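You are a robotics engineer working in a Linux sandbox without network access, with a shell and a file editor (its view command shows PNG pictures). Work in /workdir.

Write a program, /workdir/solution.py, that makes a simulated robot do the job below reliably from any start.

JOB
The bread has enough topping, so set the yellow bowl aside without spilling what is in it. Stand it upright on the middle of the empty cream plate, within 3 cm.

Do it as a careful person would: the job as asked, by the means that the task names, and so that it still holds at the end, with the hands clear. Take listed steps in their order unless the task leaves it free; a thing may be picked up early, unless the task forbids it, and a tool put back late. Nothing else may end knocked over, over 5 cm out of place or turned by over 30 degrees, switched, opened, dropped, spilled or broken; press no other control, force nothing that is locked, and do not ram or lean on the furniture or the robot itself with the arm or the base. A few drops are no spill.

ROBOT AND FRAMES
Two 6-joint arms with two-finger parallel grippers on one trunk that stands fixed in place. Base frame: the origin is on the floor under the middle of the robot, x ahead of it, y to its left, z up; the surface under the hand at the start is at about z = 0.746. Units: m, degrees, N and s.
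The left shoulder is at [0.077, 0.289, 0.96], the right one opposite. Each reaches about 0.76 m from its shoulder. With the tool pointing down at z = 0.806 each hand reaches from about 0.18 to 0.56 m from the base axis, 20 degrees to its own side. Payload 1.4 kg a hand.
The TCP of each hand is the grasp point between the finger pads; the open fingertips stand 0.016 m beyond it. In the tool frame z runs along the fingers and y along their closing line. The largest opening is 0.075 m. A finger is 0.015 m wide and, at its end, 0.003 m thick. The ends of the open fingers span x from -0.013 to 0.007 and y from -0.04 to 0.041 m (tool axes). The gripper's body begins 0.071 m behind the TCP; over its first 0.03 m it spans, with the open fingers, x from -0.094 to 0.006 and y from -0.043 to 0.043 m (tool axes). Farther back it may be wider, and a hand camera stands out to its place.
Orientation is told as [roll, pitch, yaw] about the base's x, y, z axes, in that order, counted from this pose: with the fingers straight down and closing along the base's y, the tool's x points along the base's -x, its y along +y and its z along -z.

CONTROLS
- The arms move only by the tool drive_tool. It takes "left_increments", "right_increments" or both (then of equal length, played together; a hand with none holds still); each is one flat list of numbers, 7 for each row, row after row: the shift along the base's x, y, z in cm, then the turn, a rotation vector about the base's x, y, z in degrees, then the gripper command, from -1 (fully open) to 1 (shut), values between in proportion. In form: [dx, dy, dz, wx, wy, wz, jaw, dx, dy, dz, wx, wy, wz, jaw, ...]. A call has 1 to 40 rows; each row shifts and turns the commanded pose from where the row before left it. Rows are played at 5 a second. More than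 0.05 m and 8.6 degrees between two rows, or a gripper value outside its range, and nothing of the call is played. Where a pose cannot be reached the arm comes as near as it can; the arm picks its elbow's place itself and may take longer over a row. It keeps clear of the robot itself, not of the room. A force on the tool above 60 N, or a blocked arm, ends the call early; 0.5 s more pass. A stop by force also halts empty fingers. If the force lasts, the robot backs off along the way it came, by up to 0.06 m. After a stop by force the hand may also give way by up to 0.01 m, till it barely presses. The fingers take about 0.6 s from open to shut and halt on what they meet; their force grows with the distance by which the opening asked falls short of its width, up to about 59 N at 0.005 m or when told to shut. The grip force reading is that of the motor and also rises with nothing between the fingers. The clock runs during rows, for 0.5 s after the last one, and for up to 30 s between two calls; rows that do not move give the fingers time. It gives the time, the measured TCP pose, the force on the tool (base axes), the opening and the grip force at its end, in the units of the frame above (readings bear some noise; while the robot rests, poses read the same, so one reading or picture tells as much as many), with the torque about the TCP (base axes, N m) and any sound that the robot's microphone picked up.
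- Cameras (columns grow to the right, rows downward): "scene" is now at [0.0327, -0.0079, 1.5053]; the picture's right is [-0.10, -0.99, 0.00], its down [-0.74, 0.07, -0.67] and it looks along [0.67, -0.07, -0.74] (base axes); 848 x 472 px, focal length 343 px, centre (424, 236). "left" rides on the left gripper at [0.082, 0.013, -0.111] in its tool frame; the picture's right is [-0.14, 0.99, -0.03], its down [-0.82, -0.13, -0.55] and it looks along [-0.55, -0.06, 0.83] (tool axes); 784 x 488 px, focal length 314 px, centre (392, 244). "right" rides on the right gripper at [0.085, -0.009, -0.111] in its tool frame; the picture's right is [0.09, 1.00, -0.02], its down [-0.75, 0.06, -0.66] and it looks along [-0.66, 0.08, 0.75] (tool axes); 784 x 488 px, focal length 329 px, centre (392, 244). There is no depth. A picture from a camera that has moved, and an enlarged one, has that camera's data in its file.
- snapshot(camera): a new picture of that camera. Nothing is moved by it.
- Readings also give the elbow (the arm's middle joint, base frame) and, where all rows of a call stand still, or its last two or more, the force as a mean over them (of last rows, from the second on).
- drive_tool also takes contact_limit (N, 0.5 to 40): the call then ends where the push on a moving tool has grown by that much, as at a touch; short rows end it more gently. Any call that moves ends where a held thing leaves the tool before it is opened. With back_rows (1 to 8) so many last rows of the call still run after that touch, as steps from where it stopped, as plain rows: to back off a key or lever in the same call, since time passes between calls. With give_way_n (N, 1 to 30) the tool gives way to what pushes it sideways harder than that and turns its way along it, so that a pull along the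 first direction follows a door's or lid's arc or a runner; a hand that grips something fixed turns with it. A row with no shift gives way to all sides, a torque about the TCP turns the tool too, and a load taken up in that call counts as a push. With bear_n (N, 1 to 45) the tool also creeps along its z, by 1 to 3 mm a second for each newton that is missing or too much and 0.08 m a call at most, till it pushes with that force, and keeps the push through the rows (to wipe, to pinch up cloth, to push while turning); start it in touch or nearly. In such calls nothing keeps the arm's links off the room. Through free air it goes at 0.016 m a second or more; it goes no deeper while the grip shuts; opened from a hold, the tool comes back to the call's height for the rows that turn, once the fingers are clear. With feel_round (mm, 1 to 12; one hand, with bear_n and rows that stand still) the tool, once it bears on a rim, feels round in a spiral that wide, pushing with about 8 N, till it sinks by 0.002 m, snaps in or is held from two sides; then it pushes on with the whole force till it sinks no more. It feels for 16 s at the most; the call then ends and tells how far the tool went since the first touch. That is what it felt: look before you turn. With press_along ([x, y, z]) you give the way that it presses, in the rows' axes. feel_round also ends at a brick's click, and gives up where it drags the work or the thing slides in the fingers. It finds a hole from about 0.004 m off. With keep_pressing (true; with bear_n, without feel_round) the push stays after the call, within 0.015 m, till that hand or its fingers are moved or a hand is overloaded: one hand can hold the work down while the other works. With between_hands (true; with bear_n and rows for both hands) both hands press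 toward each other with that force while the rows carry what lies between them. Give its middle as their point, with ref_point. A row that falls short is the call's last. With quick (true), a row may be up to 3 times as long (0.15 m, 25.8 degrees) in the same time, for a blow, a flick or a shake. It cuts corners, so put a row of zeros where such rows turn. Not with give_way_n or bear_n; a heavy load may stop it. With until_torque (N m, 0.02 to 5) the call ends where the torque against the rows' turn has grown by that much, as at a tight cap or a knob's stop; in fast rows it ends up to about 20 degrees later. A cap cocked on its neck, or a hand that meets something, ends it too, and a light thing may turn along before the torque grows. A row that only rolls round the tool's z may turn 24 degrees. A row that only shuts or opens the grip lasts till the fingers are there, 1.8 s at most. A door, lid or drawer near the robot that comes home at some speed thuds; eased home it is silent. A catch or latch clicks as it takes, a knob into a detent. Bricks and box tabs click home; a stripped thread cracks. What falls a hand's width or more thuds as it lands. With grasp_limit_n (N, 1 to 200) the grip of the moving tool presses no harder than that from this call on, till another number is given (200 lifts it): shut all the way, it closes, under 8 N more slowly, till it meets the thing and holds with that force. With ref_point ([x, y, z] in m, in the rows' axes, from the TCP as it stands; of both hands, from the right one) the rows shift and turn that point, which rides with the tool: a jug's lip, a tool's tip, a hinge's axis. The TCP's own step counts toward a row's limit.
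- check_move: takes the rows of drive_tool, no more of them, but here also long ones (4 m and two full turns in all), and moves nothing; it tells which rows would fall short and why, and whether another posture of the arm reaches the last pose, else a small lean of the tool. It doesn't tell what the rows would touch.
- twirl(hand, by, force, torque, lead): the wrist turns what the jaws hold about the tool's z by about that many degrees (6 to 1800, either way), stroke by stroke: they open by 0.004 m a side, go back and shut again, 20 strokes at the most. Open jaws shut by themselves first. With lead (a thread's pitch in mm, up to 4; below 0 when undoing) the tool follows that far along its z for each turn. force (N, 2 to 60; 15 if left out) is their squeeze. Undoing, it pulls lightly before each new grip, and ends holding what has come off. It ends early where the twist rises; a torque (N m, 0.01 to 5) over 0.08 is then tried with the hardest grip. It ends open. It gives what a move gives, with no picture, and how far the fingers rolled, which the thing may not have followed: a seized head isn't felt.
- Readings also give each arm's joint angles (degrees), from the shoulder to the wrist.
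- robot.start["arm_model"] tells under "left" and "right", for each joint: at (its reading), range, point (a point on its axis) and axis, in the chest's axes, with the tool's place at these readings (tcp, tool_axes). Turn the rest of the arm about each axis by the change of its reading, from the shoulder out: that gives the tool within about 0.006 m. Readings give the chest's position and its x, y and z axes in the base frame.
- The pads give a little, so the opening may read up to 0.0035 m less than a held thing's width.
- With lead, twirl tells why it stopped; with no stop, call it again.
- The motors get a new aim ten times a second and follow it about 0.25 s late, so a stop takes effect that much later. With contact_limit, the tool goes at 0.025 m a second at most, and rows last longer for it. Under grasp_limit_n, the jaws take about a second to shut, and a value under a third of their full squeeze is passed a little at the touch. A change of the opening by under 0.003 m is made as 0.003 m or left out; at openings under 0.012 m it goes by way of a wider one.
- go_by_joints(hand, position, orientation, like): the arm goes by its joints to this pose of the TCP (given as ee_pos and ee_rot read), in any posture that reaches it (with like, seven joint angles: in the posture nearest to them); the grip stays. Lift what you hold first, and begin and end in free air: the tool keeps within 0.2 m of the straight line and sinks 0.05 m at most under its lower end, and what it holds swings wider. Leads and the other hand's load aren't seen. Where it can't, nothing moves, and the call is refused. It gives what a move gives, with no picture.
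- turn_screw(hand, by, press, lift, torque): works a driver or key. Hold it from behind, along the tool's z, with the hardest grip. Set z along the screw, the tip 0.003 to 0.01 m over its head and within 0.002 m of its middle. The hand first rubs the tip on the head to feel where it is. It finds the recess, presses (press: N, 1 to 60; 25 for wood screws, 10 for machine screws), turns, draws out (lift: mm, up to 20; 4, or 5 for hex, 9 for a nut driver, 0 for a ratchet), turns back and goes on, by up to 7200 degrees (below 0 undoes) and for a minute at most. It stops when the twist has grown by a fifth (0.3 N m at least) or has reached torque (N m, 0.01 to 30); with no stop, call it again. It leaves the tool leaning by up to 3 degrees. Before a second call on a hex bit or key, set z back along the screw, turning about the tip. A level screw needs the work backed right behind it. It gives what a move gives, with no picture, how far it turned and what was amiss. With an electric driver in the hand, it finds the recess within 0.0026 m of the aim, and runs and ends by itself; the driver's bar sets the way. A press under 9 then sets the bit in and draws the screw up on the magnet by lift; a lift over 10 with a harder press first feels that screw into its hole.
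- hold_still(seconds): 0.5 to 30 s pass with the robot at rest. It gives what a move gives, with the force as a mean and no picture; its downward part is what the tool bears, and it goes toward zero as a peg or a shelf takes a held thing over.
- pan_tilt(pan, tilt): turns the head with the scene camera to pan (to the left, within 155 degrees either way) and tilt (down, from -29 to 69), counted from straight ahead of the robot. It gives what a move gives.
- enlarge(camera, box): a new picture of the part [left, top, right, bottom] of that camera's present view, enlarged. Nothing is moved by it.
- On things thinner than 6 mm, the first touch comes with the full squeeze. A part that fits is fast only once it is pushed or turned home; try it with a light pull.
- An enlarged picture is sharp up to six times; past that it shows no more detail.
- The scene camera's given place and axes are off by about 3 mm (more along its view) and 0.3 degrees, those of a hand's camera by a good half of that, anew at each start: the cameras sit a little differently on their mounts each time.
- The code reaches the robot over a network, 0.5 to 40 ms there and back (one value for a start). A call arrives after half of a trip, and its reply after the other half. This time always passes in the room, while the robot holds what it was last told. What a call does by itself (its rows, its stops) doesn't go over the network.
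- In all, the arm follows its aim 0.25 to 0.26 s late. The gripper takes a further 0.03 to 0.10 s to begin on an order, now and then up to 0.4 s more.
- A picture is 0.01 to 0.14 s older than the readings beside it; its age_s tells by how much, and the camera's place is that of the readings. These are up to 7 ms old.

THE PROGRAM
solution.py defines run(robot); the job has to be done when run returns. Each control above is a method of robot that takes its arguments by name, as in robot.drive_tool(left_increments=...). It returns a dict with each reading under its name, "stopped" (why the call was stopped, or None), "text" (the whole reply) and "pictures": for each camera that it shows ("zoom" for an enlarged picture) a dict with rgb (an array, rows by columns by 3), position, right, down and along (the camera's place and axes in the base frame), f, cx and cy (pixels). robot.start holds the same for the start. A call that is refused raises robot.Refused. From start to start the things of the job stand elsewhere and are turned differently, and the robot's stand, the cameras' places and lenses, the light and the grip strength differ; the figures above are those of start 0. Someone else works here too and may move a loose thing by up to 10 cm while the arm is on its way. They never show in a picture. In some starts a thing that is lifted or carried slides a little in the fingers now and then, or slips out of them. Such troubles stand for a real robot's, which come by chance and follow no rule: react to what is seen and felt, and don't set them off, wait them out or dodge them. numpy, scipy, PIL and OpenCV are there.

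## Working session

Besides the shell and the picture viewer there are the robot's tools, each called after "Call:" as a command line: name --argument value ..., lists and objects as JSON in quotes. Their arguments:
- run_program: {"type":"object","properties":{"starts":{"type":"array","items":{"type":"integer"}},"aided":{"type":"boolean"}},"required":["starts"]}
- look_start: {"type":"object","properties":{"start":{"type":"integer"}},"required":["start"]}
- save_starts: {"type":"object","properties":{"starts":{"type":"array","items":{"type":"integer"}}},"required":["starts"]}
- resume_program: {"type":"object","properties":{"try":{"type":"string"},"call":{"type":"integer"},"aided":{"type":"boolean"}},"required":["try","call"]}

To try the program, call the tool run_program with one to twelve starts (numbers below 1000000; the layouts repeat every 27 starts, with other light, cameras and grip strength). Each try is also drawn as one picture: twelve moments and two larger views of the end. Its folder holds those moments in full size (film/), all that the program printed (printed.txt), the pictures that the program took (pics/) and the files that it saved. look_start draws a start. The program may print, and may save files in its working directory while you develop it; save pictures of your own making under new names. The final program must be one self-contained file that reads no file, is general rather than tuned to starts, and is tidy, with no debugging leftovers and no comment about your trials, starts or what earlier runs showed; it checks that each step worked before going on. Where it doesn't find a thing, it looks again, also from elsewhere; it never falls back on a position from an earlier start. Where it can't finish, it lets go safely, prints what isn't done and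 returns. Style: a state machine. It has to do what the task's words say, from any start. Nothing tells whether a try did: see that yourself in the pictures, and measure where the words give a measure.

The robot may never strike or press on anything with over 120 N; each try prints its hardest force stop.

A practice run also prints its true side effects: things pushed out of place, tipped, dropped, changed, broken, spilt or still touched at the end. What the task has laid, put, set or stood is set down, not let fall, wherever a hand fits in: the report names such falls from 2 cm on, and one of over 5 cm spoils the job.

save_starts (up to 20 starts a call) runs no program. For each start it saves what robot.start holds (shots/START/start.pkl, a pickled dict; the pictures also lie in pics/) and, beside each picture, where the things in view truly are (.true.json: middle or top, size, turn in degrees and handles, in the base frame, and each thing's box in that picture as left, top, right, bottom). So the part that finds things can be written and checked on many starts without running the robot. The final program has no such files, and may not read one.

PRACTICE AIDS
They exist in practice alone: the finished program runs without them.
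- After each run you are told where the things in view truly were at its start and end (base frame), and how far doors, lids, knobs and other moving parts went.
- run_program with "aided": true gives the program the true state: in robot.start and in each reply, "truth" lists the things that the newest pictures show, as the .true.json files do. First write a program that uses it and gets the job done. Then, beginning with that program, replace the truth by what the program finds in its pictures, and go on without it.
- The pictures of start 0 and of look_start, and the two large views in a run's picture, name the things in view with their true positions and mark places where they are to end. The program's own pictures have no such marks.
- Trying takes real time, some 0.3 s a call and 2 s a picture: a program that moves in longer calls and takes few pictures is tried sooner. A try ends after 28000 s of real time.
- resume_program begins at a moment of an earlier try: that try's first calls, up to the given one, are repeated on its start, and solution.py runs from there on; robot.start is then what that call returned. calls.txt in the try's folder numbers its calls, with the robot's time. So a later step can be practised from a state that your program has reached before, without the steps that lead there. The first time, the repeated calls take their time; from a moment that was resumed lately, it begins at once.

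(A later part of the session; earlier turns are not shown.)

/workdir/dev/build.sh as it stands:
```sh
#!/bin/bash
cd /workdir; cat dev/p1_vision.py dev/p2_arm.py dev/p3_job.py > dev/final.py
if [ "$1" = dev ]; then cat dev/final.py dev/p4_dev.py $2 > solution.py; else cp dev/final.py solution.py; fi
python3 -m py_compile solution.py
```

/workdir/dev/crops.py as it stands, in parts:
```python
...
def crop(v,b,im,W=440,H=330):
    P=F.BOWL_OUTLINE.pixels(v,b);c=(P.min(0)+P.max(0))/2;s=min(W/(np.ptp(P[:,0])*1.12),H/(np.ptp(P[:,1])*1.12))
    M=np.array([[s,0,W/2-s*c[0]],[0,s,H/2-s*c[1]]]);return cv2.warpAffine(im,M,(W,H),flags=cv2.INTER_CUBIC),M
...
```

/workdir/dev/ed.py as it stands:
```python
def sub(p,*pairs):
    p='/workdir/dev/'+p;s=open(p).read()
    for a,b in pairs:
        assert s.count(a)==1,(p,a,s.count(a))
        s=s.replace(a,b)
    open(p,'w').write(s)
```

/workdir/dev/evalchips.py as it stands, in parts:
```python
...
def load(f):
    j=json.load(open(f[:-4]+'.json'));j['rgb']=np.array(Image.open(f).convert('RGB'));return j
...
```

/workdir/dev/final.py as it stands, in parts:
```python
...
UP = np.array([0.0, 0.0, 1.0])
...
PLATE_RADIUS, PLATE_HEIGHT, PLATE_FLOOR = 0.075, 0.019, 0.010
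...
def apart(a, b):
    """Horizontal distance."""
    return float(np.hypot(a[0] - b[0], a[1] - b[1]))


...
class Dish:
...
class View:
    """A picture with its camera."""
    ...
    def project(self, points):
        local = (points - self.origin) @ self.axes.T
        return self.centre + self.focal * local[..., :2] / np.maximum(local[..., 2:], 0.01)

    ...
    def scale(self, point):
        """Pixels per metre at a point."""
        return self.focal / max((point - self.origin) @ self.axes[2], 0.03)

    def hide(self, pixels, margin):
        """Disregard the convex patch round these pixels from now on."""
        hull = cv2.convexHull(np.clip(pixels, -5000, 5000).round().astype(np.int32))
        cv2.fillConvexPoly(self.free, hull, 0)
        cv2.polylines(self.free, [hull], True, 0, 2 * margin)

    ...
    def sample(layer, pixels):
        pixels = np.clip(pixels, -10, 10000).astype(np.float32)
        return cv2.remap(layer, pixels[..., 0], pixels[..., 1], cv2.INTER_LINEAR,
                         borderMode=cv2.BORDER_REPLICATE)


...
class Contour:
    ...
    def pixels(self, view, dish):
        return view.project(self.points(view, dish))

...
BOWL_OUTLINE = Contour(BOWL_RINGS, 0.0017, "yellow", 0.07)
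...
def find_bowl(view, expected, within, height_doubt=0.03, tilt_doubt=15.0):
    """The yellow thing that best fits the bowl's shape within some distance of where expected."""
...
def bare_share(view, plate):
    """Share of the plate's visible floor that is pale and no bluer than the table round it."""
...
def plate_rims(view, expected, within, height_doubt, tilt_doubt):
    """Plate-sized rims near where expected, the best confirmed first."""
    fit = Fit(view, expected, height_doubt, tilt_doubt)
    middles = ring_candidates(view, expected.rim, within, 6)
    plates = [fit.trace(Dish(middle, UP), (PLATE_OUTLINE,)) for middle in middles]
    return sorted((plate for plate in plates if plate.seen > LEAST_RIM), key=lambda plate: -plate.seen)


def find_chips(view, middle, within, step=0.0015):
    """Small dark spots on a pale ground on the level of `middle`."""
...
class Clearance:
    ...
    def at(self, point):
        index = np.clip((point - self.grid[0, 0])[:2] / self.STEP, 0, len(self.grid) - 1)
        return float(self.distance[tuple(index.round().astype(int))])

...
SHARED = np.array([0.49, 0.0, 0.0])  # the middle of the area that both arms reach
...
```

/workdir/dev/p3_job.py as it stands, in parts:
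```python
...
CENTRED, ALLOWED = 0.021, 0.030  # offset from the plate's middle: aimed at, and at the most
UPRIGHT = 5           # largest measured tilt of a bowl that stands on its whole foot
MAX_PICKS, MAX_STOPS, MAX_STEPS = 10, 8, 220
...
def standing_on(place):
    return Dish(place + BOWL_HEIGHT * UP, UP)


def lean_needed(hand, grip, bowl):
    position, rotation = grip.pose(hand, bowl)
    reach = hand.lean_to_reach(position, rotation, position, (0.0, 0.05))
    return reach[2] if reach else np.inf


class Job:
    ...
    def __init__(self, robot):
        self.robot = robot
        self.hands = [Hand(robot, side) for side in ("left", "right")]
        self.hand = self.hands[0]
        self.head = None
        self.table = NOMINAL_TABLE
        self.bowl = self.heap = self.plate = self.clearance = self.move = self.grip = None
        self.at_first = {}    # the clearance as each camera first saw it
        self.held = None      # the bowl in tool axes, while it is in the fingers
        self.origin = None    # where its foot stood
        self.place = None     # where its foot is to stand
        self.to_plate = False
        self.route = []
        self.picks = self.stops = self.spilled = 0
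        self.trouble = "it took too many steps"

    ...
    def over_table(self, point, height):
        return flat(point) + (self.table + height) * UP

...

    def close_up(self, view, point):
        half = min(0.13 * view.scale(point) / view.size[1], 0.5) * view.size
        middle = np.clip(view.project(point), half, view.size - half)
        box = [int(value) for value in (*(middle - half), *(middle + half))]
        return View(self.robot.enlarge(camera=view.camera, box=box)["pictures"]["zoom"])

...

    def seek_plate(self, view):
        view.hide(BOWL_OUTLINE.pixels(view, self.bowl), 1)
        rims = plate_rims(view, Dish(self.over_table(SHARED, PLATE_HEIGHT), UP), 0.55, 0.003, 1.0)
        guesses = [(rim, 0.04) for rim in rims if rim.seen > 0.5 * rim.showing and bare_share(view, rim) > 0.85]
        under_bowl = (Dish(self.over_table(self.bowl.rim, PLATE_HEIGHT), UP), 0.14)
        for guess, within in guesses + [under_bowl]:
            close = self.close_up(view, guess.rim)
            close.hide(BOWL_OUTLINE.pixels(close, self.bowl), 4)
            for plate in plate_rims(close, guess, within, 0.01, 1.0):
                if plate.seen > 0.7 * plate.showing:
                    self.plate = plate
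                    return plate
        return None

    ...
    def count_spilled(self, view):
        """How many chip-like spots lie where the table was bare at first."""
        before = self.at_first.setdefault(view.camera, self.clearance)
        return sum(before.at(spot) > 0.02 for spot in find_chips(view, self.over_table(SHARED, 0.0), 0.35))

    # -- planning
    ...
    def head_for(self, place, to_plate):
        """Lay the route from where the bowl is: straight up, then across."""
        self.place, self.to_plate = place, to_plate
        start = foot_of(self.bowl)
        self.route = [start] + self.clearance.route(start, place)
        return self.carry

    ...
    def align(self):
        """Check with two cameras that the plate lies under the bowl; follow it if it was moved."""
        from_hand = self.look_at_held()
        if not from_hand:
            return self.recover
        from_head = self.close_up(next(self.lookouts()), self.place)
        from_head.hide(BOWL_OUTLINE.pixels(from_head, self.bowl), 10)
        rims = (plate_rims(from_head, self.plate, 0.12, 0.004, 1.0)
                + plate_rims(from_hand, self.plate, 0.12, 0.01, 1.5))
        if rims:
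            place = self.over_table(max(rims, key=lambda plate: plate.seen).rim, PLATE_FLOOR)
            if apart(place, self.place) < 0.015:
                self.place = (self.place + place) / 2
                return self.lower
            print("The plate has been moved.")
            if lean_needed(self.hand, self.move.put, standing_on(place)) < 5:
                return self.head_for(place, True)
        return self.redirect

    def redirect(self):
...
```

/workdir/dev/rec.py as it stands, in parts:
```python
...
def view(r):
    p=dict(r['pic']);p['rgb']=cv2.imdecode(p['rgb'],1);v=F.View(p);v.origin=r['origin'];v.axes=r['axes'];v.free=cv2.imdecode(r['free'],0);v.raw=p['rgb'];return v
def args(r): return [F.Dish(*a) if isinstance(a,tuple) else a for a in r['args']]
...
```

Call:
run_program --starts '[83,270,278,281,283,300,301,302,275,277]' --aided true

```text
start 83: the program ran to its end; ended at 14 s after 6 calls; force stops 0; side effects: none; picture: runs/033_start83/film.png
truly, at the start (base frame, m): yellow bowl middle [0.523, -0.219, 0.766], turned -74.0 degrees; plate middle [0.571, 0.198, 0.751], turned 83.0 degrees; chocolate chip middle [0.49, -0.239, 0.758], turned -111.0 degrees; chocolate chip middle [0.502, -0.246, 0.764], turned -10.0 degrees; chocolate chip middle [0.497, -0.235, 0.755], turned -3.0 degrees; chocolate chip middle [0.494, -0.216, 0.751], turned -35.0 degrees; chocolate chip middle [0.506, -0.237, 0.76], turned 82.0 degrees; chocolate chip middle [0.496, -0.227, 0.751], turned -170.0 degrees; chocolate chip middle [0.503, -0.209, 0.751], turned -9.0 degrees; chocolate chip middle [0.502, -0.249, 0.754], turned 106.0 degrees; chocolate chip middle [0.512, -0.19, 0.752], turned -18.0 degrees; chocolate chip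 middle [0.51, -0.237, 0.75], turned -114.0 degrees; chocolate chip middle [0.516, -0.232, 0.751], turned -16.0 degrees; chocolate chip middle [0.519, -0.219, 0.751], turned -163.0 degrees; chocolate chip middle [0.52, -0.243, 0.753], turned 171.0 degrees; chocolate chip middle [0.528, -0.201, 0.75], turned -74.0 degrees
truly, at the end (base frame, m): yellow bowl middle [0.523, -0.219, 0.766], turned -74.0 degrees; plate middle [0.571, 0.198, 0.751], turned 83.0 degrees; chocolate chip middle [0.502, -0.246, 0.764], turned -10.0 degrees; chocolate chip middle [0.506, -0.237, 0.76], turned 82.0 degrees; chocolate chip middle [0.51, -0.237, 0.75], turned -114.0 degrees; chocolate chip middle [0.524, -0.252, 0.751], turned -6.0 degrees; chocolate chip middle [0.52, -0.243, 0.753], turned 171.0 degrees; chocolate chip middle [0.516, -0.232, 0.751], turned -16.0 degrees; chocolate chip middle [0.529, -0.24, 0.751], turned -113.0 degrees; chocolate chip middle [0.531, -0.223, 0.75], turned -78.0 degrees

start 270: the program ran to its end; ended at 17 s after 6 calls; force stops 0; side effects: none; picture: runs/033_start270/film.png
truly, at the start (base frame, m): yellow bowl middle [0.645, -0.184, 0.771], turned 133.0 degrees; plate middle [0.603, 0.014, 0.756], turned -97.0 degrees; chocolate chip middle [0.651, -0.15, 0.769], turned -162.0 degrees; chocolate chip middle [0.645, -0.169, 0.755], turned -169.0 degrees; chocolate chip middle [0.652, -0.159, 0.765], turned -70.0 degrees; chocolate chip middle [0.65, -0.148, 0.759], turned -46.0 degrees; chocolate chip middle [0.649, -0.162, 0.755], turned 93.0 degrees; chocolate chip middle [0.649, -0.182, 0.755], turned 45.0 degrees; chocolate chip middle [0.65, -0.202, 0.755], turned 133.0 degrees
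truly, at the end (base frame, m): yellow bowl middle [0.645, -0.184, 0.771], turned 133.0 degrees; plate middle [0.603, 0.014, 0.756], turned -97.0 degrees

start 278: the program ran to its end; ended at 10 s after 6 calls; force stops 0; side effects: none; picture: runs/033_start278/film.png
truly, at the start (base frame, m): yellow bowl middle [0.557, -0.059, 0.777], turned 45.0 degrees; plate middle [0.561, 0.158, 0.761], turned 154.0 degrees
truly, at the end (base frame, m): yellow bowl middle [0.557, -0.059, 0.777], turned 45.0 degrees; plate middle [0.561, 0.158, 0.761], turned 154.0 degrees; pink bowl middle [0.562, 0.672, 0.777], turned -65.0 degrees

start 281: the program ran to its end; ended at 7 s after 5 calls; force stops 0; side effects: none; picture: runs/033_start281/film.png
truly, at the start (base frame, m): yellow bowl middle [0.515, -0.135, 0.783], turned 15.0 degrees; plate middle [0.531, 0.13, 0.768], turned -71.0 degrees; chocolate chip middle [0.515, -0.139, 0.768], turned -73.0 degrees; chocolate chip middle [0.536, -0.13, 0.768], turned -23.0 degrees; chocolate chip middle [0.528, -0.142, 0.768], turned 73.0 degrees; chocolate chip middle [0.505, -0.155, 0.768], turned 80.0 degrees; chocolate chip middle [0.54, -0.139, 0.771], turned -99.0 degrees; chocolate chip middle [0.548, -0.134, 0.768], turned 84.0 degrees; chocolate chip middle [0.533, -0.149, 0.767], turned -25.0 degrees; chocolate chip middle [0.534, -0.153, 0.777], turned 172.0 degrees; chocolate chip middle [0.512, -0.164, 0.768], turned 55.0 degrees; chocolate chip middle [0.545, -0.148, 0.768], turned -64.0 degrees; chocolate chip middle [0.543, -0.156, 0.781], turned 80.0 degrees; chocolate chip middle [0.531, -0.161, 0.772], turned 87.0 degrees; chocolate chip middle [0.523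, -0.163, 0.768], turned -80.0 degrees; chocolate chip middle [0.545, -0.156, 0.771], turned -164.0 degrees
truly, at the end (base frame, m): yellow bowl middle [0.515, -0.135, 0.783], turned 15.0 degrees; plate middle [0.531, 0.13, 0.768], turned -71.0 degrees; chocolate chip middle [0.512, -0.164, 0.768], turned 55.0 degrees; chocolate chip middle [0.505, -0.155, 0.768], turned 80.0 degrees; chocolate chip middle [0.535, -0.168, 0.775], turned -21.0 degrees; chocolate chip middle [0.523, -0.163, 0.768], turned -80.0 degrees; chocolate chip middle [0.531, -0.161, 0.772], turned 87.0 degrees

start 283: the program ran to its end; ended at 17 s after 6 calls; force stops 0; side effects: none; picture: runs/033_start283/film.png
truly, at the start (base frame, m): yellow bowl middle [0.437, -0.121, 0.769], turned -6.0 degrees; plate middle [0.588, 0.194, 0.754], turned 48.0 degrees; chocolate chip middle [0.406, -0.121, 0.754], turned 50.0 degrees; chocolate chip middle [0.42, -0.135, 0.754], turned 59.0 degrees; chocolate chip middle [0.423, -0.146, 0.754], turned 34.0 degrees; chocolate chip middle [0.421, -0.11, 0.753], turned -6.0 degrees; chocolate chip middle [0.447, -0.144, 0.763], turned 150.0 degrees; chocolate chip middle [0.454, -0.15, 0.767], turned 58.0 degrees; chocolate chip middle [0.443, -0.159, 0.761], turned -43.0 degrees; chocolate chip middle [0.442, -0.151, 0.758], turned 66.0 degrees; chocolate chip middle [0.434, -0.149, 0.754], turned -102.0 degrees; chocolate chip middle [0.435, -0.125, 0.753], turned -95.0 degrees; chocolate chip middle [0.439, -0.103, 0.753], turned -65.0 degrees; chocolate chip middle [0.446, -0.132, 0.753], turned 52.0 degrees; chocolate chip middle [0.443, -0.115, 0.753], turned -10.0 degrees; chocolate chip middle [0.448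, -0.14, 0.753], turned -46.0 degrees
truly, at the end (base frame, m): yellow bowl middle [0.437, -0.121, 0.769], turned -6.0 degrees; plate middle [0.588, 0.194, 0.754], turned 48.0 degrees; chocolate chip middle [0.443, -0.159, 0.761], turned -43.0 degrees; chocolate chip middle [0.423, -0.146, 0.754], turned 34.0 degrees; chocolate chip middle [0.442, -0.151, 0.758], turned 66.0 degrees; chocolate chip middle [0.434, -0.149, 0.754], turned -102.0 degrees; chocolate chip middle [0.454, -0.15, 0.767], turned 58.0 degrees; chocolate chip middle [0.447, -0.144, 0.763], turned 150.0 degrees; chocolate chip middle [0.42, -0.135, 0.754], turned 59.0 degrees

start 300: the program ran to its end; ended at 8 s after 5 calls; force stops 0; side effects: none; picture: runs/033_start300/film.png
truly, at the start (base frame, m): yellow bowl middle [0.564, -0.134, 0.777], turned -151.0 degrees; plate middle [0.621, 0.206, 0.761], turned -67.0 degrees; chocolate chip middle [0.569, -0.112, 0.762], turned -86.0 degrees; chocolate chip middle [0.589, -0.116, 0.762], turned -94.0 degrees; chocolate chip middle [0.562, -0.142, 0.761], turned -154.0 degrees; chocolate chip middle [0.573, -0.15, 0.761], turned 150.0 degrees
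truly, at the end (base frame, m): yellow bowl middle [0.564, -0.134, 0.777], turned -151.0 degrees; plate middle [0.621, 0.206, 0.761], turned -67.0 degrees

start 301: the program ran to its end; ended at 10 s after 6 calls; force stops 0; side effects: none; picture: runs/033_start301/film.png
truly, at the start (base frame, m): yellow bowl middle [0.476, -0.155, 0.776], turned -175.0 degrees; plate middle [0.624, 0.153, 0.76], turned 164.0 degrees; chocolate chip middle [0.453, -0.13, 0.773], turned -110.0 degrees; chocolate chip middle [0.462, -0.119, 0.767], turned 148.0 degrees; chocolate chip middle [0.45, -0.129, 0.763], turned 6.0 degrees; chocolate chip middle [0.458, -0.126, 0.761], turned 66.0 degrees; chocolate chip middle [0.461, -0.135, 0.77], turned -18.0 degrees; chocolate chip middle [0.473, -0.127, 0.76], turned 90.0 degrees; chocolate chip middle [0.461, -0.139, 0.76], turned 145.0 degrees; chocolate chip middle [0.484, -0.127, 0.761], turned -135.0 degrees; chocolate chip middle [0.464, -0.146, 0.76], turned -117.0 degrees; chocolate chip middle [0.49, -0.138, 0.76], turned -110.0 degrees; chocolate chip middle [0.477, -0.151, 0.76], turned 97.0 degrees; chocolate chip middle [0.478, -0.173, 0.76], turned 126.0 degrees; chocolate chip middle [0.471, -0.162, 0.76], turned -178.0 degrees; chocolate chip middle [0.506, -0.149, 0.761], turned -118.0 degrees
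truly, at the end (base frame, m): yellow bowl middle [0.476, -0.155, 0.776], turned -175.0 degrees; plate middle [0.624, 0.153, 0.76], turned 164.0 degrees; pink bowl middle [0.526, 0.651, 0.776], turned -91.0 degrees; chocolate chip middle [0.478, -0.173, 0.76], turned 126.0 degrees; chocolate chip middle [0.471, -0.162, 0.76], turned -178.0 degrees; chocolate chip middle [0.453, -0.13, 0.773], turned -110.0 degrees; chocolate chip middle [0.493, -0.163, 0.76], turned -175.0 degrees; chocolate chip middle [0.477, -0.151, 0.76], turned 97.0 degrees; chocolate chip middle [0.461, -0.135, 0.77], turned -18.0 degrees; chocolate chip middle [0.461, -0.139, 0.76], turned 145.0 degrees

start 302: the program ran to its end; ended at 9 s after 6 calls; force stops 0; side effects: none; picture: runs/033_start302/film.png
truly, at the start (base frame, m): yellow bowl middle [0.516, -0.128, 0.777], turned 135.0 degrees; plate middle [0.529, 0.233, 0.762], turned 14.0 degrees; chocolate chip middle [0.521, -0.093, 0.775], turned -160.0 degrees; chocolate chip middle [0.519, -0.091, 0.765], turned -44.0 degrees; chocolate chip middle [0.512, -0.096, 0.762], turned 56.0 degrees; chocolate chip middle [0.507, -0.105, 0.765], turned 21.0 degrees; chocolate chip middle [0.522, -0.103, 0.771], turned -69.0 degrees; chocolate chip middle [0.535, -0.094, 0.769], turned 98.0 degrees; chocolate chip middle [0.519, -0.105, 0.762], turned 95.0 degrees; chocolate chip middle [0.531, -0.101, 0.766], turned -153.0 degrees; chocolate chip middle [0.515, -0.113, 0.762], turned -167.0 degrees; chocolate chip middle [0.536, -0.107, 0.762], turned 40.0 degrees; chocolate chip middle [0.52, -0.126, 0.762], turned 47.0 degrees; chocolate chip middle [0.543, -0.116, 0.762], turned 175.0 degrees; chocolate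 chip middle [0.503, -0.14, 0.762], turned 76.0 degrees; chocolate chip middle [0.538, -0.127, 0.762], turned -160.0 degrees
truly, at the end (base frame, m): yellow bowl middle [0.516, -0.128, 0.777], turned 135.0 degrees; plate middle [0.529, 0.233, 0.762], turned 14.0 degrees

start 275: the program ran to its end; ended at 9 s after 6 calls; force stops 0; side effects: none; picture: runs/033_start275/film.png
truly, at the start (base frame, m): yellow bowl middle [0.516, -0.128, 0.777], turned 135.0 degrees; plate middle [0.529, 0.233, 0.762], turned 14.0 degrees; chocolate chip middle [0.521, -0.093, 0.775], turned -160.0 degrees; chocolate chip middle [0.507, -0.104, 0.765], turned 21.0 degrees; chocolate chip middle [0.522, -0.103, 0.771], turned -69.0 degrees; chocolate chip middle [0.535, -0.094, 0.769], turned 98.0 degrees; chocolate chip middle [0.515, -0.113, 0.762], turned -167.0 degrees; chocolate chip middle [0.536, -0.107, 0.762], turned 40.0 degrees; chocolate chip middle [0.543, -0.116, 0.762], turned 175.0 degrees; chocolate chip middle [0.521, -0.146, 0.762], turned 135.0 degrees; chocolate chip middle [0.538, -0.127, 0.762], turned -160.0 degrees; chocolate chip middle [0.54, -0.147, 0.763], turned -168.0 degrees
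truly, at the end (base frame, m): yellow bowl middle [0.516, -0.128, 0.777], turned 135.0 degrees; plate middle [0.529, 0.233, 0.762], turned 14.0 degrees

start 277: the program ran to its end; ended at 9 s after 5 calls; force stops 0; side effects: none; picture: runs/033_start277/film.png
truly, at the start (base frame, m): yellow bowl middle [0.524, -0.278, 0.773], turned -135.0 degrees; plate middle [0.638, 0.091, 0.758], turned 76.0 degrees; chocolate chip middle [0.537, -0.29, 0.758], turned 166.0 degrees
truly, at the end (base frame, m): yellow bowl middle [0.524, -0.278, 0.773], turned -135.0 degrees; plate middle [0.638, 0.091, 0.758], turned 76.0 degrees; pink bowl middle [0.608, 0.584, 0.773], turned -76.0 degrees; chocolate chip middle [0.537, -0.29, 0.758], turned 166.0 degrees
```

```bash
cd /workdir && dev/build.sh && python3 -c "
import pickle,numpy as np,sys
sys.path.insert(0,'dev')
import final as F
from PIL import Image
S=[83, 270, 278, 281, 283, 300, 301, 302, 275, 277]
M=Image.new('RGB',(170*10,170*3))
for i,s in enumerate(S):
    D=pickle.load(open(f'runs/033_start{s}/shots.pkl','rb'));c=np.array(D['plate']['centre']);o=[]
    for j,(k,p) in enumerate(D['pics']):
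        v=F.View(p);m=v.project(c);h=0.11*v.scale(c)
        M.paste(Image.fromarray(np.asarray(p['rgb'])).crop([int(x) for x in(*(m-h),*(m+h))]).resize((170,170),Image.BICUBIC),(170*i,170*j))
        r=F.plate_rims(v,F.Dish(c+[0,0,0.009],F.UP),0.04,0.003,1.0)
        t=v.sample(v.rgb,v.project(c+0.11*F.RING)[None])[0];q=v.sample(v.rgb,v.project(c+0.03*F.RING)[None])[0]
        o.append(f'{k} {r[0].seen if r else 0:.2f} t{np.median(t,0).astype(int)} p{np.median(q,0).astype(int)}')
    print(s,*o)
M.save('/tmp/m.png')"
```

```text
83 wide 0.52 t[223 254 254] p[218 249 254] mid 0.94 t[183 221 254] p[181 212 243] plate 0.96 t[182 221 254] p[182 213 242]
270 wide 0.74 t[208 254 254] p[222 254 254] mid 0.98 t[173 219 254] p[186 225 221] plate 0.97 t[173 219 254] p[188 226 223]
278 wide 0.87 t[227 254 254] p[243 247 248] mid 0.87 t[189 219 253] p[206 219 219] plate 1.00 t[190 220 254] p[209 221 220]
281 wide 0.76 t[212 240 253] p[238 254 253] mid 0.90 t[178 210 239] p[202 234 240] plate 0.94 t[180 209 240] p[204 236 242]
283 wide 0.94 t[208 252 254] p[249 254 254] mid 0.89 t[173 214 230] p[211 226 228] plate 0.99 t[173 214 231] p[213 228 230]
300 wide 0.46 t[226 254 254] p[203 243 236] mid 0.90 t[189 236 254] p[172 213 206] plate 0.92 t[189 235 253] p[172 214 207]
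301 wide 0.90 t[190 246 254] p[185 235 234] mid 0.89 t[158 206 254] p[155 200 202] plate 0.98 t[158 205 254] p[156 202 204]
302 wide 0.86 t[223 253 254] p[217 253 253] mid 0.90 t[186 236 253] p[184 219 217] plate 1.00 t[187 235 253] p[182 218 216]
275 wide 1.00 t[142 179 196] p[182 212 206] mid 0.96 t[118 150 166] p[153 177 172] plate 1.00 t[118 149 166] p[153 177 172]
277 wide 0.86 t[178 197 193] p[217 226 221] mid 0.89 t[146 167 170] p[180 194 191] plate 0.97 t[147 168 172] p[184 198 195]
```

View /tmp/m.png

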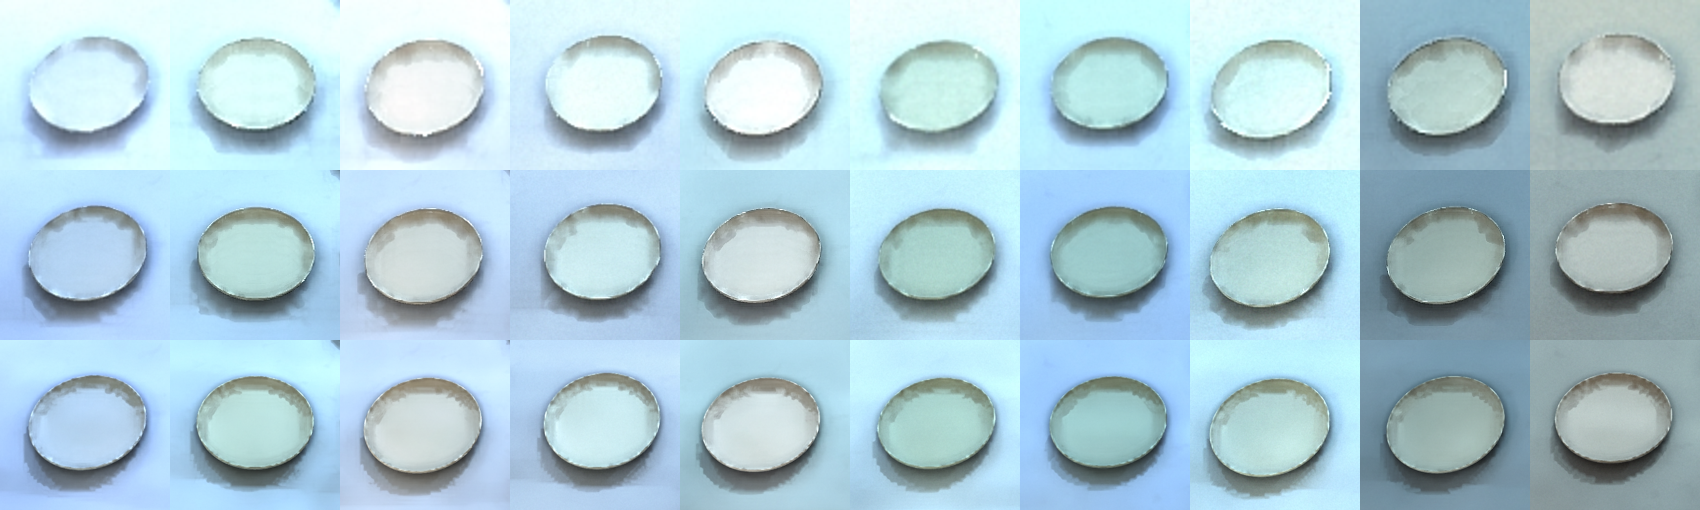

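```bash
cd /workdir && python3 dev/evalchips.py '031_start6*' '031_start9*' '028*' ; cat runs/031_start66/printed.txt; grep -A14 '^ALIGN' runs/031_start94/log.txt | grep -v chips | cut -c1-170 | head -40; cat dev/evalalign.py
```

```text
031_start66 [(142, 122, 'old')]
The bowl stands 43.6 cm from the plate's middle.
The bowl stands 25.9 cm from the plate's middle.
The bowl stands 0.4 cm from the plate's middle.
Not fully done: the bowl is in place, but 1 chip(s) seem to be spilled.
ALIGN
  #25 snapshot left |  bowl [579, 180, 808] t1 y41.0 | plate [588, 194, 754] t0 y48.0
      find_bowl [583, 189, 827] t0.7 s0.74/0.74
  #26 snapshot scene |  bowl [579, 180, 808] t1 y41.0 | plate [588, 194, 754] t0 y48.0
  #27 enlarge scene |  bowl [579, 180, 808] t1 y41.0 | plate [588, 194, 754] t0 y48.0
      plate_rims [586, 189, 769] t0.6 s0.48/0.62
      plate_rims [591, 203, 757] t0.8 s0.59/0.59
   HELD [-10, -56, -1] [-0.27 -0.25 -0.93] depth 17.7
CARRY
  #28 37.0 l n2 p [526, 206, 806] lag [-5, 1, -7] F [3, 0, 0] gap 0.0049 28.0 q [87, 36, 98, 73] 
  #29 snapshot left |  bowl [575, 181, 802] t1 y41.0 | plate [588, 194, 754] t0 y48.0
      find_bowl [578, 189, 822] t1.4 s0.73/0.73
   HELD [-10, -56, -1] [-0.27 -0.25 -0.93] depth 17.8
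--
ALIGN
  #32 snapshot left |  bowl [582, 195, 808] t1 y43.0 | plate [588, 194, 754] t0 y48.0
      find_bowl [586, 203, 827] t0.8 s0.72/0.73
  #33 snapshot scene |  bowl [582, 195, 808] t1 y43.0 | plate [588, 194, 754] t0 y48.0
  #34 enlarge scene |  bowl [582, 195, 808] t1 y43.0 | plate [588, 194, 754] t0 y48.0
      plate_rims [586, 189, 770] t0.7 s0.61/0.63 ; [586, 189, 770] t0.6 s0.61/0.63
      plate_rims [592, 203, 758] t1.2 s0.63/0.63 ; [592, 203, 758] t1.2 s0.63/0.63 ; [592, 204, 752] t2.7 s0.52/0.64
   HELD [-10, -56, -1] [-0.27 -0.25 -0.93] depth 17.9
LOWER
  #35 39.9 l n4 p [538, 218, 798] lag [-1, 0, 4] F [0, -1, 1] gap 0.0049 28.8 q [86, 34, 98, 73] 
  #36 snapshot left |  bowl [587, 194, 796] t1 y43.0 | plate [588, 194, 754] t0 y48.0
      find_bowl [591, 203, 815] t0.1 s0.72/0.73
  #37 40.7 l n1 p [536, 218, 793] lag [-4, 0, 2] F [-4, 0, 1] gap 0.0049 28.3 q [86, 34, 98, 73] 
import sys,glob;sys.path.insert(0,'/workdir/dev')
from rec import *
from multiprocessing import Pool
F.LEAST_RIM=0.05
def one(d):
    cv2.setNumThreads(1);out=[]
    for r in load(d):
        if r['fn']=='plate_rims' and 'plate' in r['truth']:
            v=view(r);P=F.plate_rims(v,*args(r));t=r['truth']['plate']['centre']
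            kind=r['state']+('hand' if r['cam']!='scene' else ('zoom' if r['pic']['f']>600 else 'wide'))
            good=[p for p in P if F.apart(p.rim,t)<0.016];bad=[p for p in P if F.apart(p.rim,t)>=0.016]
            out.append((kind,d.split('/')[-1],r['n'],good[0].seen if good else 0,bad[0].seen if bad else 0,F.apart(good[0].rim,t)*1000 if good else -1,good[0].seen/good[0].showing if good else 0))
    return out
if __name__=='__main__':
    ds=sorted(p[:-8] for pat in sys.argv[1:] for p in glob.glob(f'/workdir/runs/{pat}/rec.pkl'))
    O=sum(Pool().map(one,ds),[])
    for kind in sorted({o[0] for o in O}):
        o=[x for x in O if x[0]==kind];A=np.array([x[3:] for x in o])
        print(kind,len(o),'true',np.percentile(A[:,0],[0,5,50]).round(2),'false',np.percentile(A[:,1],[50,95,100]).round(2),'err',np.percentile(A[:,2],[50,95,100]).round(1),'ratio',np.percentile(A[:,3],[0,5,50]).round(2))
        if 'wide' not in kind:
            for x in o:
                if x[3]<0.4 or x[4]>0.3: print('    ',x[1:3],np.round(x[3:],2))
```

```bash
cd /workdir && cat > dev/evalalign2.py <<'E'
import sys,glob;sys.path.insert(0,'/workdir/dev')
from rec import *
from multiprocessing import Pool
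def one(d):
    cv2.setNumThreads(1);out=[];R=[r for r in load(d) if r['fn']!='chips' and r['state']=='align']
    for i,r in enumerate(R):
        if r['fn']=='find_bowl' and i+2<len(R) and R[i+1]['fn']==R[i+2]['fn']=='plate_rims' and 'plate' in r['truth'] and 'yellow bowl' in r['truth']:
            b=F.find_bowl(view(r),*args(r))
            if not b: continue
            rel=np.array(r['truth']['plate']['centre'])-r['truth']['yellow bowl']['centre'];want=(b.rim-0.025*b.axis+rel)[:2]
            e={}
            for q in R[i+1:i+3]:
                P=F.plate_rims(view(q),*args(q));e['head' if q['cam']=='scene' else 'hand']=((P[0].rim[:2]-want)*1000,P[0].seen) if P else (np.full(2,np.nan),0)
            e['prior']=((args(R[i+1])[0].rim[:2]-want)*1000,1);out.append((d.split('/')[-1],e))
    return out
if __name__=='__main__':
    ds=sorted(p[:-8] for pat in sys.argv[1:] for p in glob.glob(f'/workdir/runs/{pat}/rec.pkl'))
    O=[o for o in sum(Pool().map(one,ds),[]) if np.linalg.norm(o[1]['prior'][0])<30 and len(o[1])==3]
    print(len(O))
    for k,f in dict(prior=lambda e:e['prior'][0],head=lambda e:e['head'][0],hand=lambda e:e['hand'][0],avg=lambda e:(e['hand'][0]+e['prior'][0])/2,now=lambda e:(max(e['head'],e['hand'],key=lambda x:x[1])[0]+e['prior'][0])/2,diff=lambda e:e['hand'][0]-e['prior'][0]).items():
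        E=np.array([np.linalg.norm(f(e)) for _,e in O]);print(k,np.isnan(E).sum(),np.nanpercentile(E,[50,90,100]).round(1))
E
python3 dev/evalalign2.py '02[5-9]*' '03[01]*'
```

```text
multiprocessing.pool.RemoteTraceback: 
"""
Traceback (most recent call last):
  File "/workdir/dev/evalalign2.py", line 8, in one
    b=F.find_bowl(view(r),*args(r))
TypeError: find_bowl() takes from 3 to 5 positional arguments but 6 were given
"""

The above exception was the direct cause of the following exception:

Traceback (most recent call last):
  File "/workdir/dev/evalalign2.py", line 18, in <module>
    O=[o for o in sum(Pool().map(one,ds),[]) if np.linalg.norm(o[1]['prior'][0])<30 and len(o[1])==3]
                      ~~~~~~~~~~^^^^^^^^
TypeError: find_bowl() takes from 3 to 5 positional arguments but 6 were given
```

```bash
cd /workdir && python3 dev/evalalign2.py '02[7-9]*' '03[01]*' 2>&1 | tail -8
```

```text
40
prior 0 [ 5.3 11.2 15. ]
head 0 [ 4.8 11.5 15. ]
hand 22 [ 1.3  3.8 13.6]
avg 22 [3.3 6.8 7.2]
now 0 [ 4.3  9.9 11.5]
diff 22 [ 6.7 14.3 15.1]
```

```bash
cd /workdir && cat dev/ed.py && cat > /tmp/e.py <<'E'
import sys;sys.path.insert(0,'/workdir/dev')
from ed import sub
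sub('p3_job.py',
('''    def close_up(self, view, point):
        half = min(0.13 * view.scale(point) / view.size[1], 0.5) * view.size
''','''    def close_up(self, view, point, radius=0.13):
        half = min(radius * view.scale(point) / view.size[1], 0.45) * view.size
'''),
('''    def seek_plate(self, view):
        view.hide(BOWL_OUTLINE.pixels(view, self.bowl), 1)
        rims = plate_rims(view, Dish(self.over_table(SHARED, PLATE_HEIGHT), UP), 0.55, 0.003, 1.0)
        guesses = [(rim, 0.04) for rim in rims if rim.seen > 0.5 * rim.showing and bare_share(view, rim) > 0.85]
        under_bowl = (Dish(self.over_table(self.bowl.rim, PLATE_HEIGHT), UP), 0.14)
        for guess, within in guesses + [under_bowl]:
''','''    def plate_guesses(self, view):
        """Where the plate may be, and within what distance: in the open, or else under the bowl."""
        anywhere = Dish(self.over_table(SHARED, PLATE_HEIGHT), UP)
        overviews = (self.close_up(view, anywhere.rim, 0.28), view)
        for overview in overviews:
            overview.hide(BOWL_OUTLINE.pixels(overview, self.bowl), 2)
        for overview in overviews:
            for rim in plate_rims(overview, anywhere, 0.55, 0.003, 1.0):
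                if bare_share(overview, rim) > 0.85:
                    yield rim, 0.04
        yield Dish(self.over_table(self.bowl.rim, PLATE_HEIGHT), UP), 0.14

    def seek_plate(self, view):
        for guess, within in self.plate_guesses(view):
'''),
('''        before = self.at_first.setdefault(view.camera, self.clearance)
        return sum(before.at(spot) > 0.02 for spot in find_chips(view, self.over_table(SHARED, 0.0), 0.35))
''','''        spots = find_chips(view, self.over_table(SHARED, 0.0), 0.3)
        bare, old_spots = self.at_first.setdefault(view.camera, (self.clearance, spots))
        return sum(min([bare.at(spot)] + [apart(spot, old) for old in old_spots]) > 0.02 for spot in spots)
'''),
('''# the clearance as each camera first saw it''','''# the clearance and the dark spots as each camera first saw them'''),
('''        rims = (plate_rims(from_head, self.plate, 0.12, 0.004, 1.0)
                + plate_rims(from_hand, self.plate, 0.12, 0.01, 1.5))
        if rims:
            place = self.over_table(max(rims, key=lambda plate: plate.seen).rim, PLATE_FLOOR)
            if apart(place, self.place) < 0.015:
                self.place = (self.place + place) / 2
                return self.lower
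            print("The plate has been moved.")
            if lean_needed(self.hand, self.move.put, standing_on(place)) < 5:
                return self.head_for(place, True)
        return self.redirect
''','''        sightings = (plate_rims(from_head, self.plate, 0.12, 0.004, 1.0)[:1]
                     + plate_rims(from_hand, self.plate, 0.12, 0.01, 1.5)[:1])
        if not sightings:
            print("The plate is not seen under the bowl.")
            return self.redirect
        best = max(sightings, key=lambda plate: plate.seen)
        middle = np.mean([plate.rim for plate in sightings if apart(plate.rim, best.rim) < MOVED], axis=0)
        self.plate = Dish(self.over_table(middle, PLATE_HEIGHT), UP)
        place = self.over_table(middle, PLATE_FLOOR)
        if apart(place, self.place) < MOVED:
            self.place = place
            return self.lower
        print("The plate has been moved.")
        if lean_needed(self.hand, self.move.put, standing_on(place)) < 5:
            return self.head_for(place, True)
        return self.redirect
'''),
('''UPRIGHT = 5  ''','''MOVED = 0.022         # sightings of a thing at rest differ by less than this
UPRIGHT = 5  '''))
E
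python3 /tmp/e.py && dev/build.sh && grep -n "self.plate" dev/p3_job.py
```

```text
def sub(p,*pairs):
    p='/workdir/dev/'+p;s=open(p).read()
    for a,b in pairs:
        assert s.count(a)==1,(p,a,s.count(a))
        s=s.replace(a,b)
    open(p,'w').write(s)
71:        self.bowl = self.heap = self.plate = self.clearance = self.move = self.grip = None
144:        for guess, within in self.plate_guesses(view):
149:                    self.plate = plate
181:        return min(self.clearance.at(point), apart(point, self.plate.rim) - PLATE_RADIUS)
255:            self.table = (self.bowl.rim[2] - BOWL_HEIGHT + self.plate.rim[2] - PLATE_HEIGHT) / 2
256:        self.clearance = Clearance(view, self.over_table(SHARED, 0.0), (self.bowl, self.plate))
262:        offset = apart(self.bowl.rim, self.plate.rim)
280:        goal = self.over_table(self.plate.rim, PLATE_FLOOR)
309:        if apart(self.bowl.rim, self.plate.rim) > PLATE_RADIUS + BOWL_RADIUS:
356:        sightings = (plate_rims(from_head, self.plate, 0.12, 0.004, 1.0)[:1]
357:                     + plate_rims(from_hand, self.plate, 0.12, 0.01, 1.5)[:1])
363:        self.plate = Dish(self.over_table(middle, PLATE_HEIGHT), UP)
382:        on_plate = apart(self.place, self.plate.rim) < PLATE_RADIUS
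```

```bash
cd /workdir && sed -i 's/self.over_table(SHARED, 0.0), 0.3)/self.over_table(SHARED, 0.0), 0.35)/' dev/p3_job.py && dev/build.sh && python3 -c "
import pickle,numpy as np,sys
sys.path.insert(0,'dev')
import final as F
from PIL import Image
S=[83, 270, 278, 281, 283, 300, 301, 302, 275, 277]
for i,s in enumerate(S):
    D=pickle.load(open(f'runs/033_start{s}/shots.pkl','rb'));c=np.array(D['plate']['centre']);o=[]
    b=F.find_bowl(F.View(D['pics'][0][1]),F.Dish(np.array([.49,0,.8]),F.UP),0.6,0.003,3.0)
    for k,p in D['pics'][:2]:
        v=F.View(p);v.hide(F.BOWL_OUTLINE.pixels(v,b),2)
        r=F.plate_rims(v,F.Dish(np.array([.49,0,.769]),F.UP),0.55,0.003,1.0)
        o.append(k+' '+' '.join(f'[{1000*F.apart(x.rim,c):.0f} s{x.seen:.2f} b{F.bare_share(v,x):.2f}]' for x in r))
    print(s,f'bowl {b.seen:.2f}',*o)
Image.fromarray(np.asarray(pickle.load(open('runs/033_start300/shots.pkl','rb'))['pics'][1][1]['rgb'])).save('/tmp/m.png')
"
```

```text
83 bowl 1.00 wide  mid [4 s0.92 b1.00]
270 bowl 0.94 wide [2 s0.72 b1.00] mid [1 s0.88 b1.00]
278 bowl 1.00 wide [2 s0.86 b1.00] mid [3 s0.84 b1.00]
281 bowl 1.00 wide [13 s0.81 b1.00] mid [12 s0.87 b1.00]
283 bowl 1.00 wide [6 s0.96 b1.00] mid [5 s0.91 b1.00]
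300 bowl 1.00 wide  mid [5 s0.90 b1.00]
301 bowl 1.00 wide [7 s0.92 b1.00] mid [5 s0.90 b1.00]
302 bowl 0.93 wide [6 s0.87 b0.97] mid [9 s0.90 b1.00]
275 bowl 1.00 wide [2 s0.99 b1.00] [489 s0.46 b0.44] [355 s0.46 b0.64] [451 s0.42 b0.52] [336 s0.42 b0.70] [372 s0.38 b0.57] mid [2 s0.96 b1.00] [344 s0.63 b0.49]
277 bowl 1.00 wide [11 s0.86 b1.00] mid [9 s0.88 b1.00]
```

View /tmp/m.png

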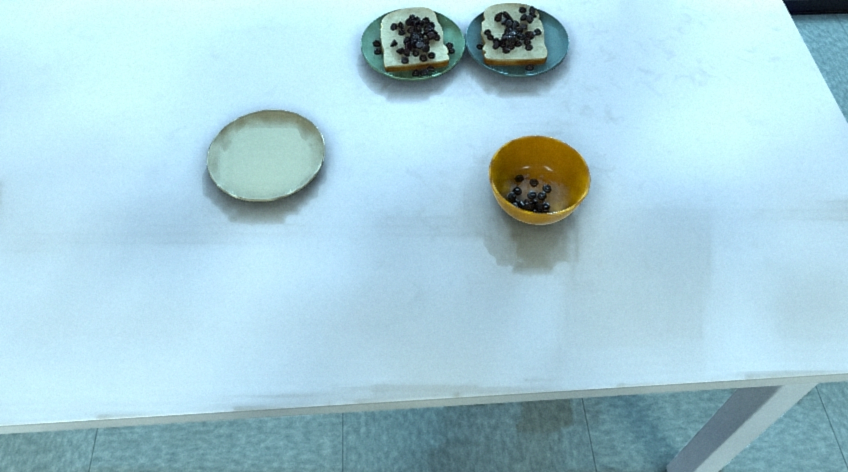

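```bash
cd /workdir && dev/build.sh dev
```

```text
(no output)
```

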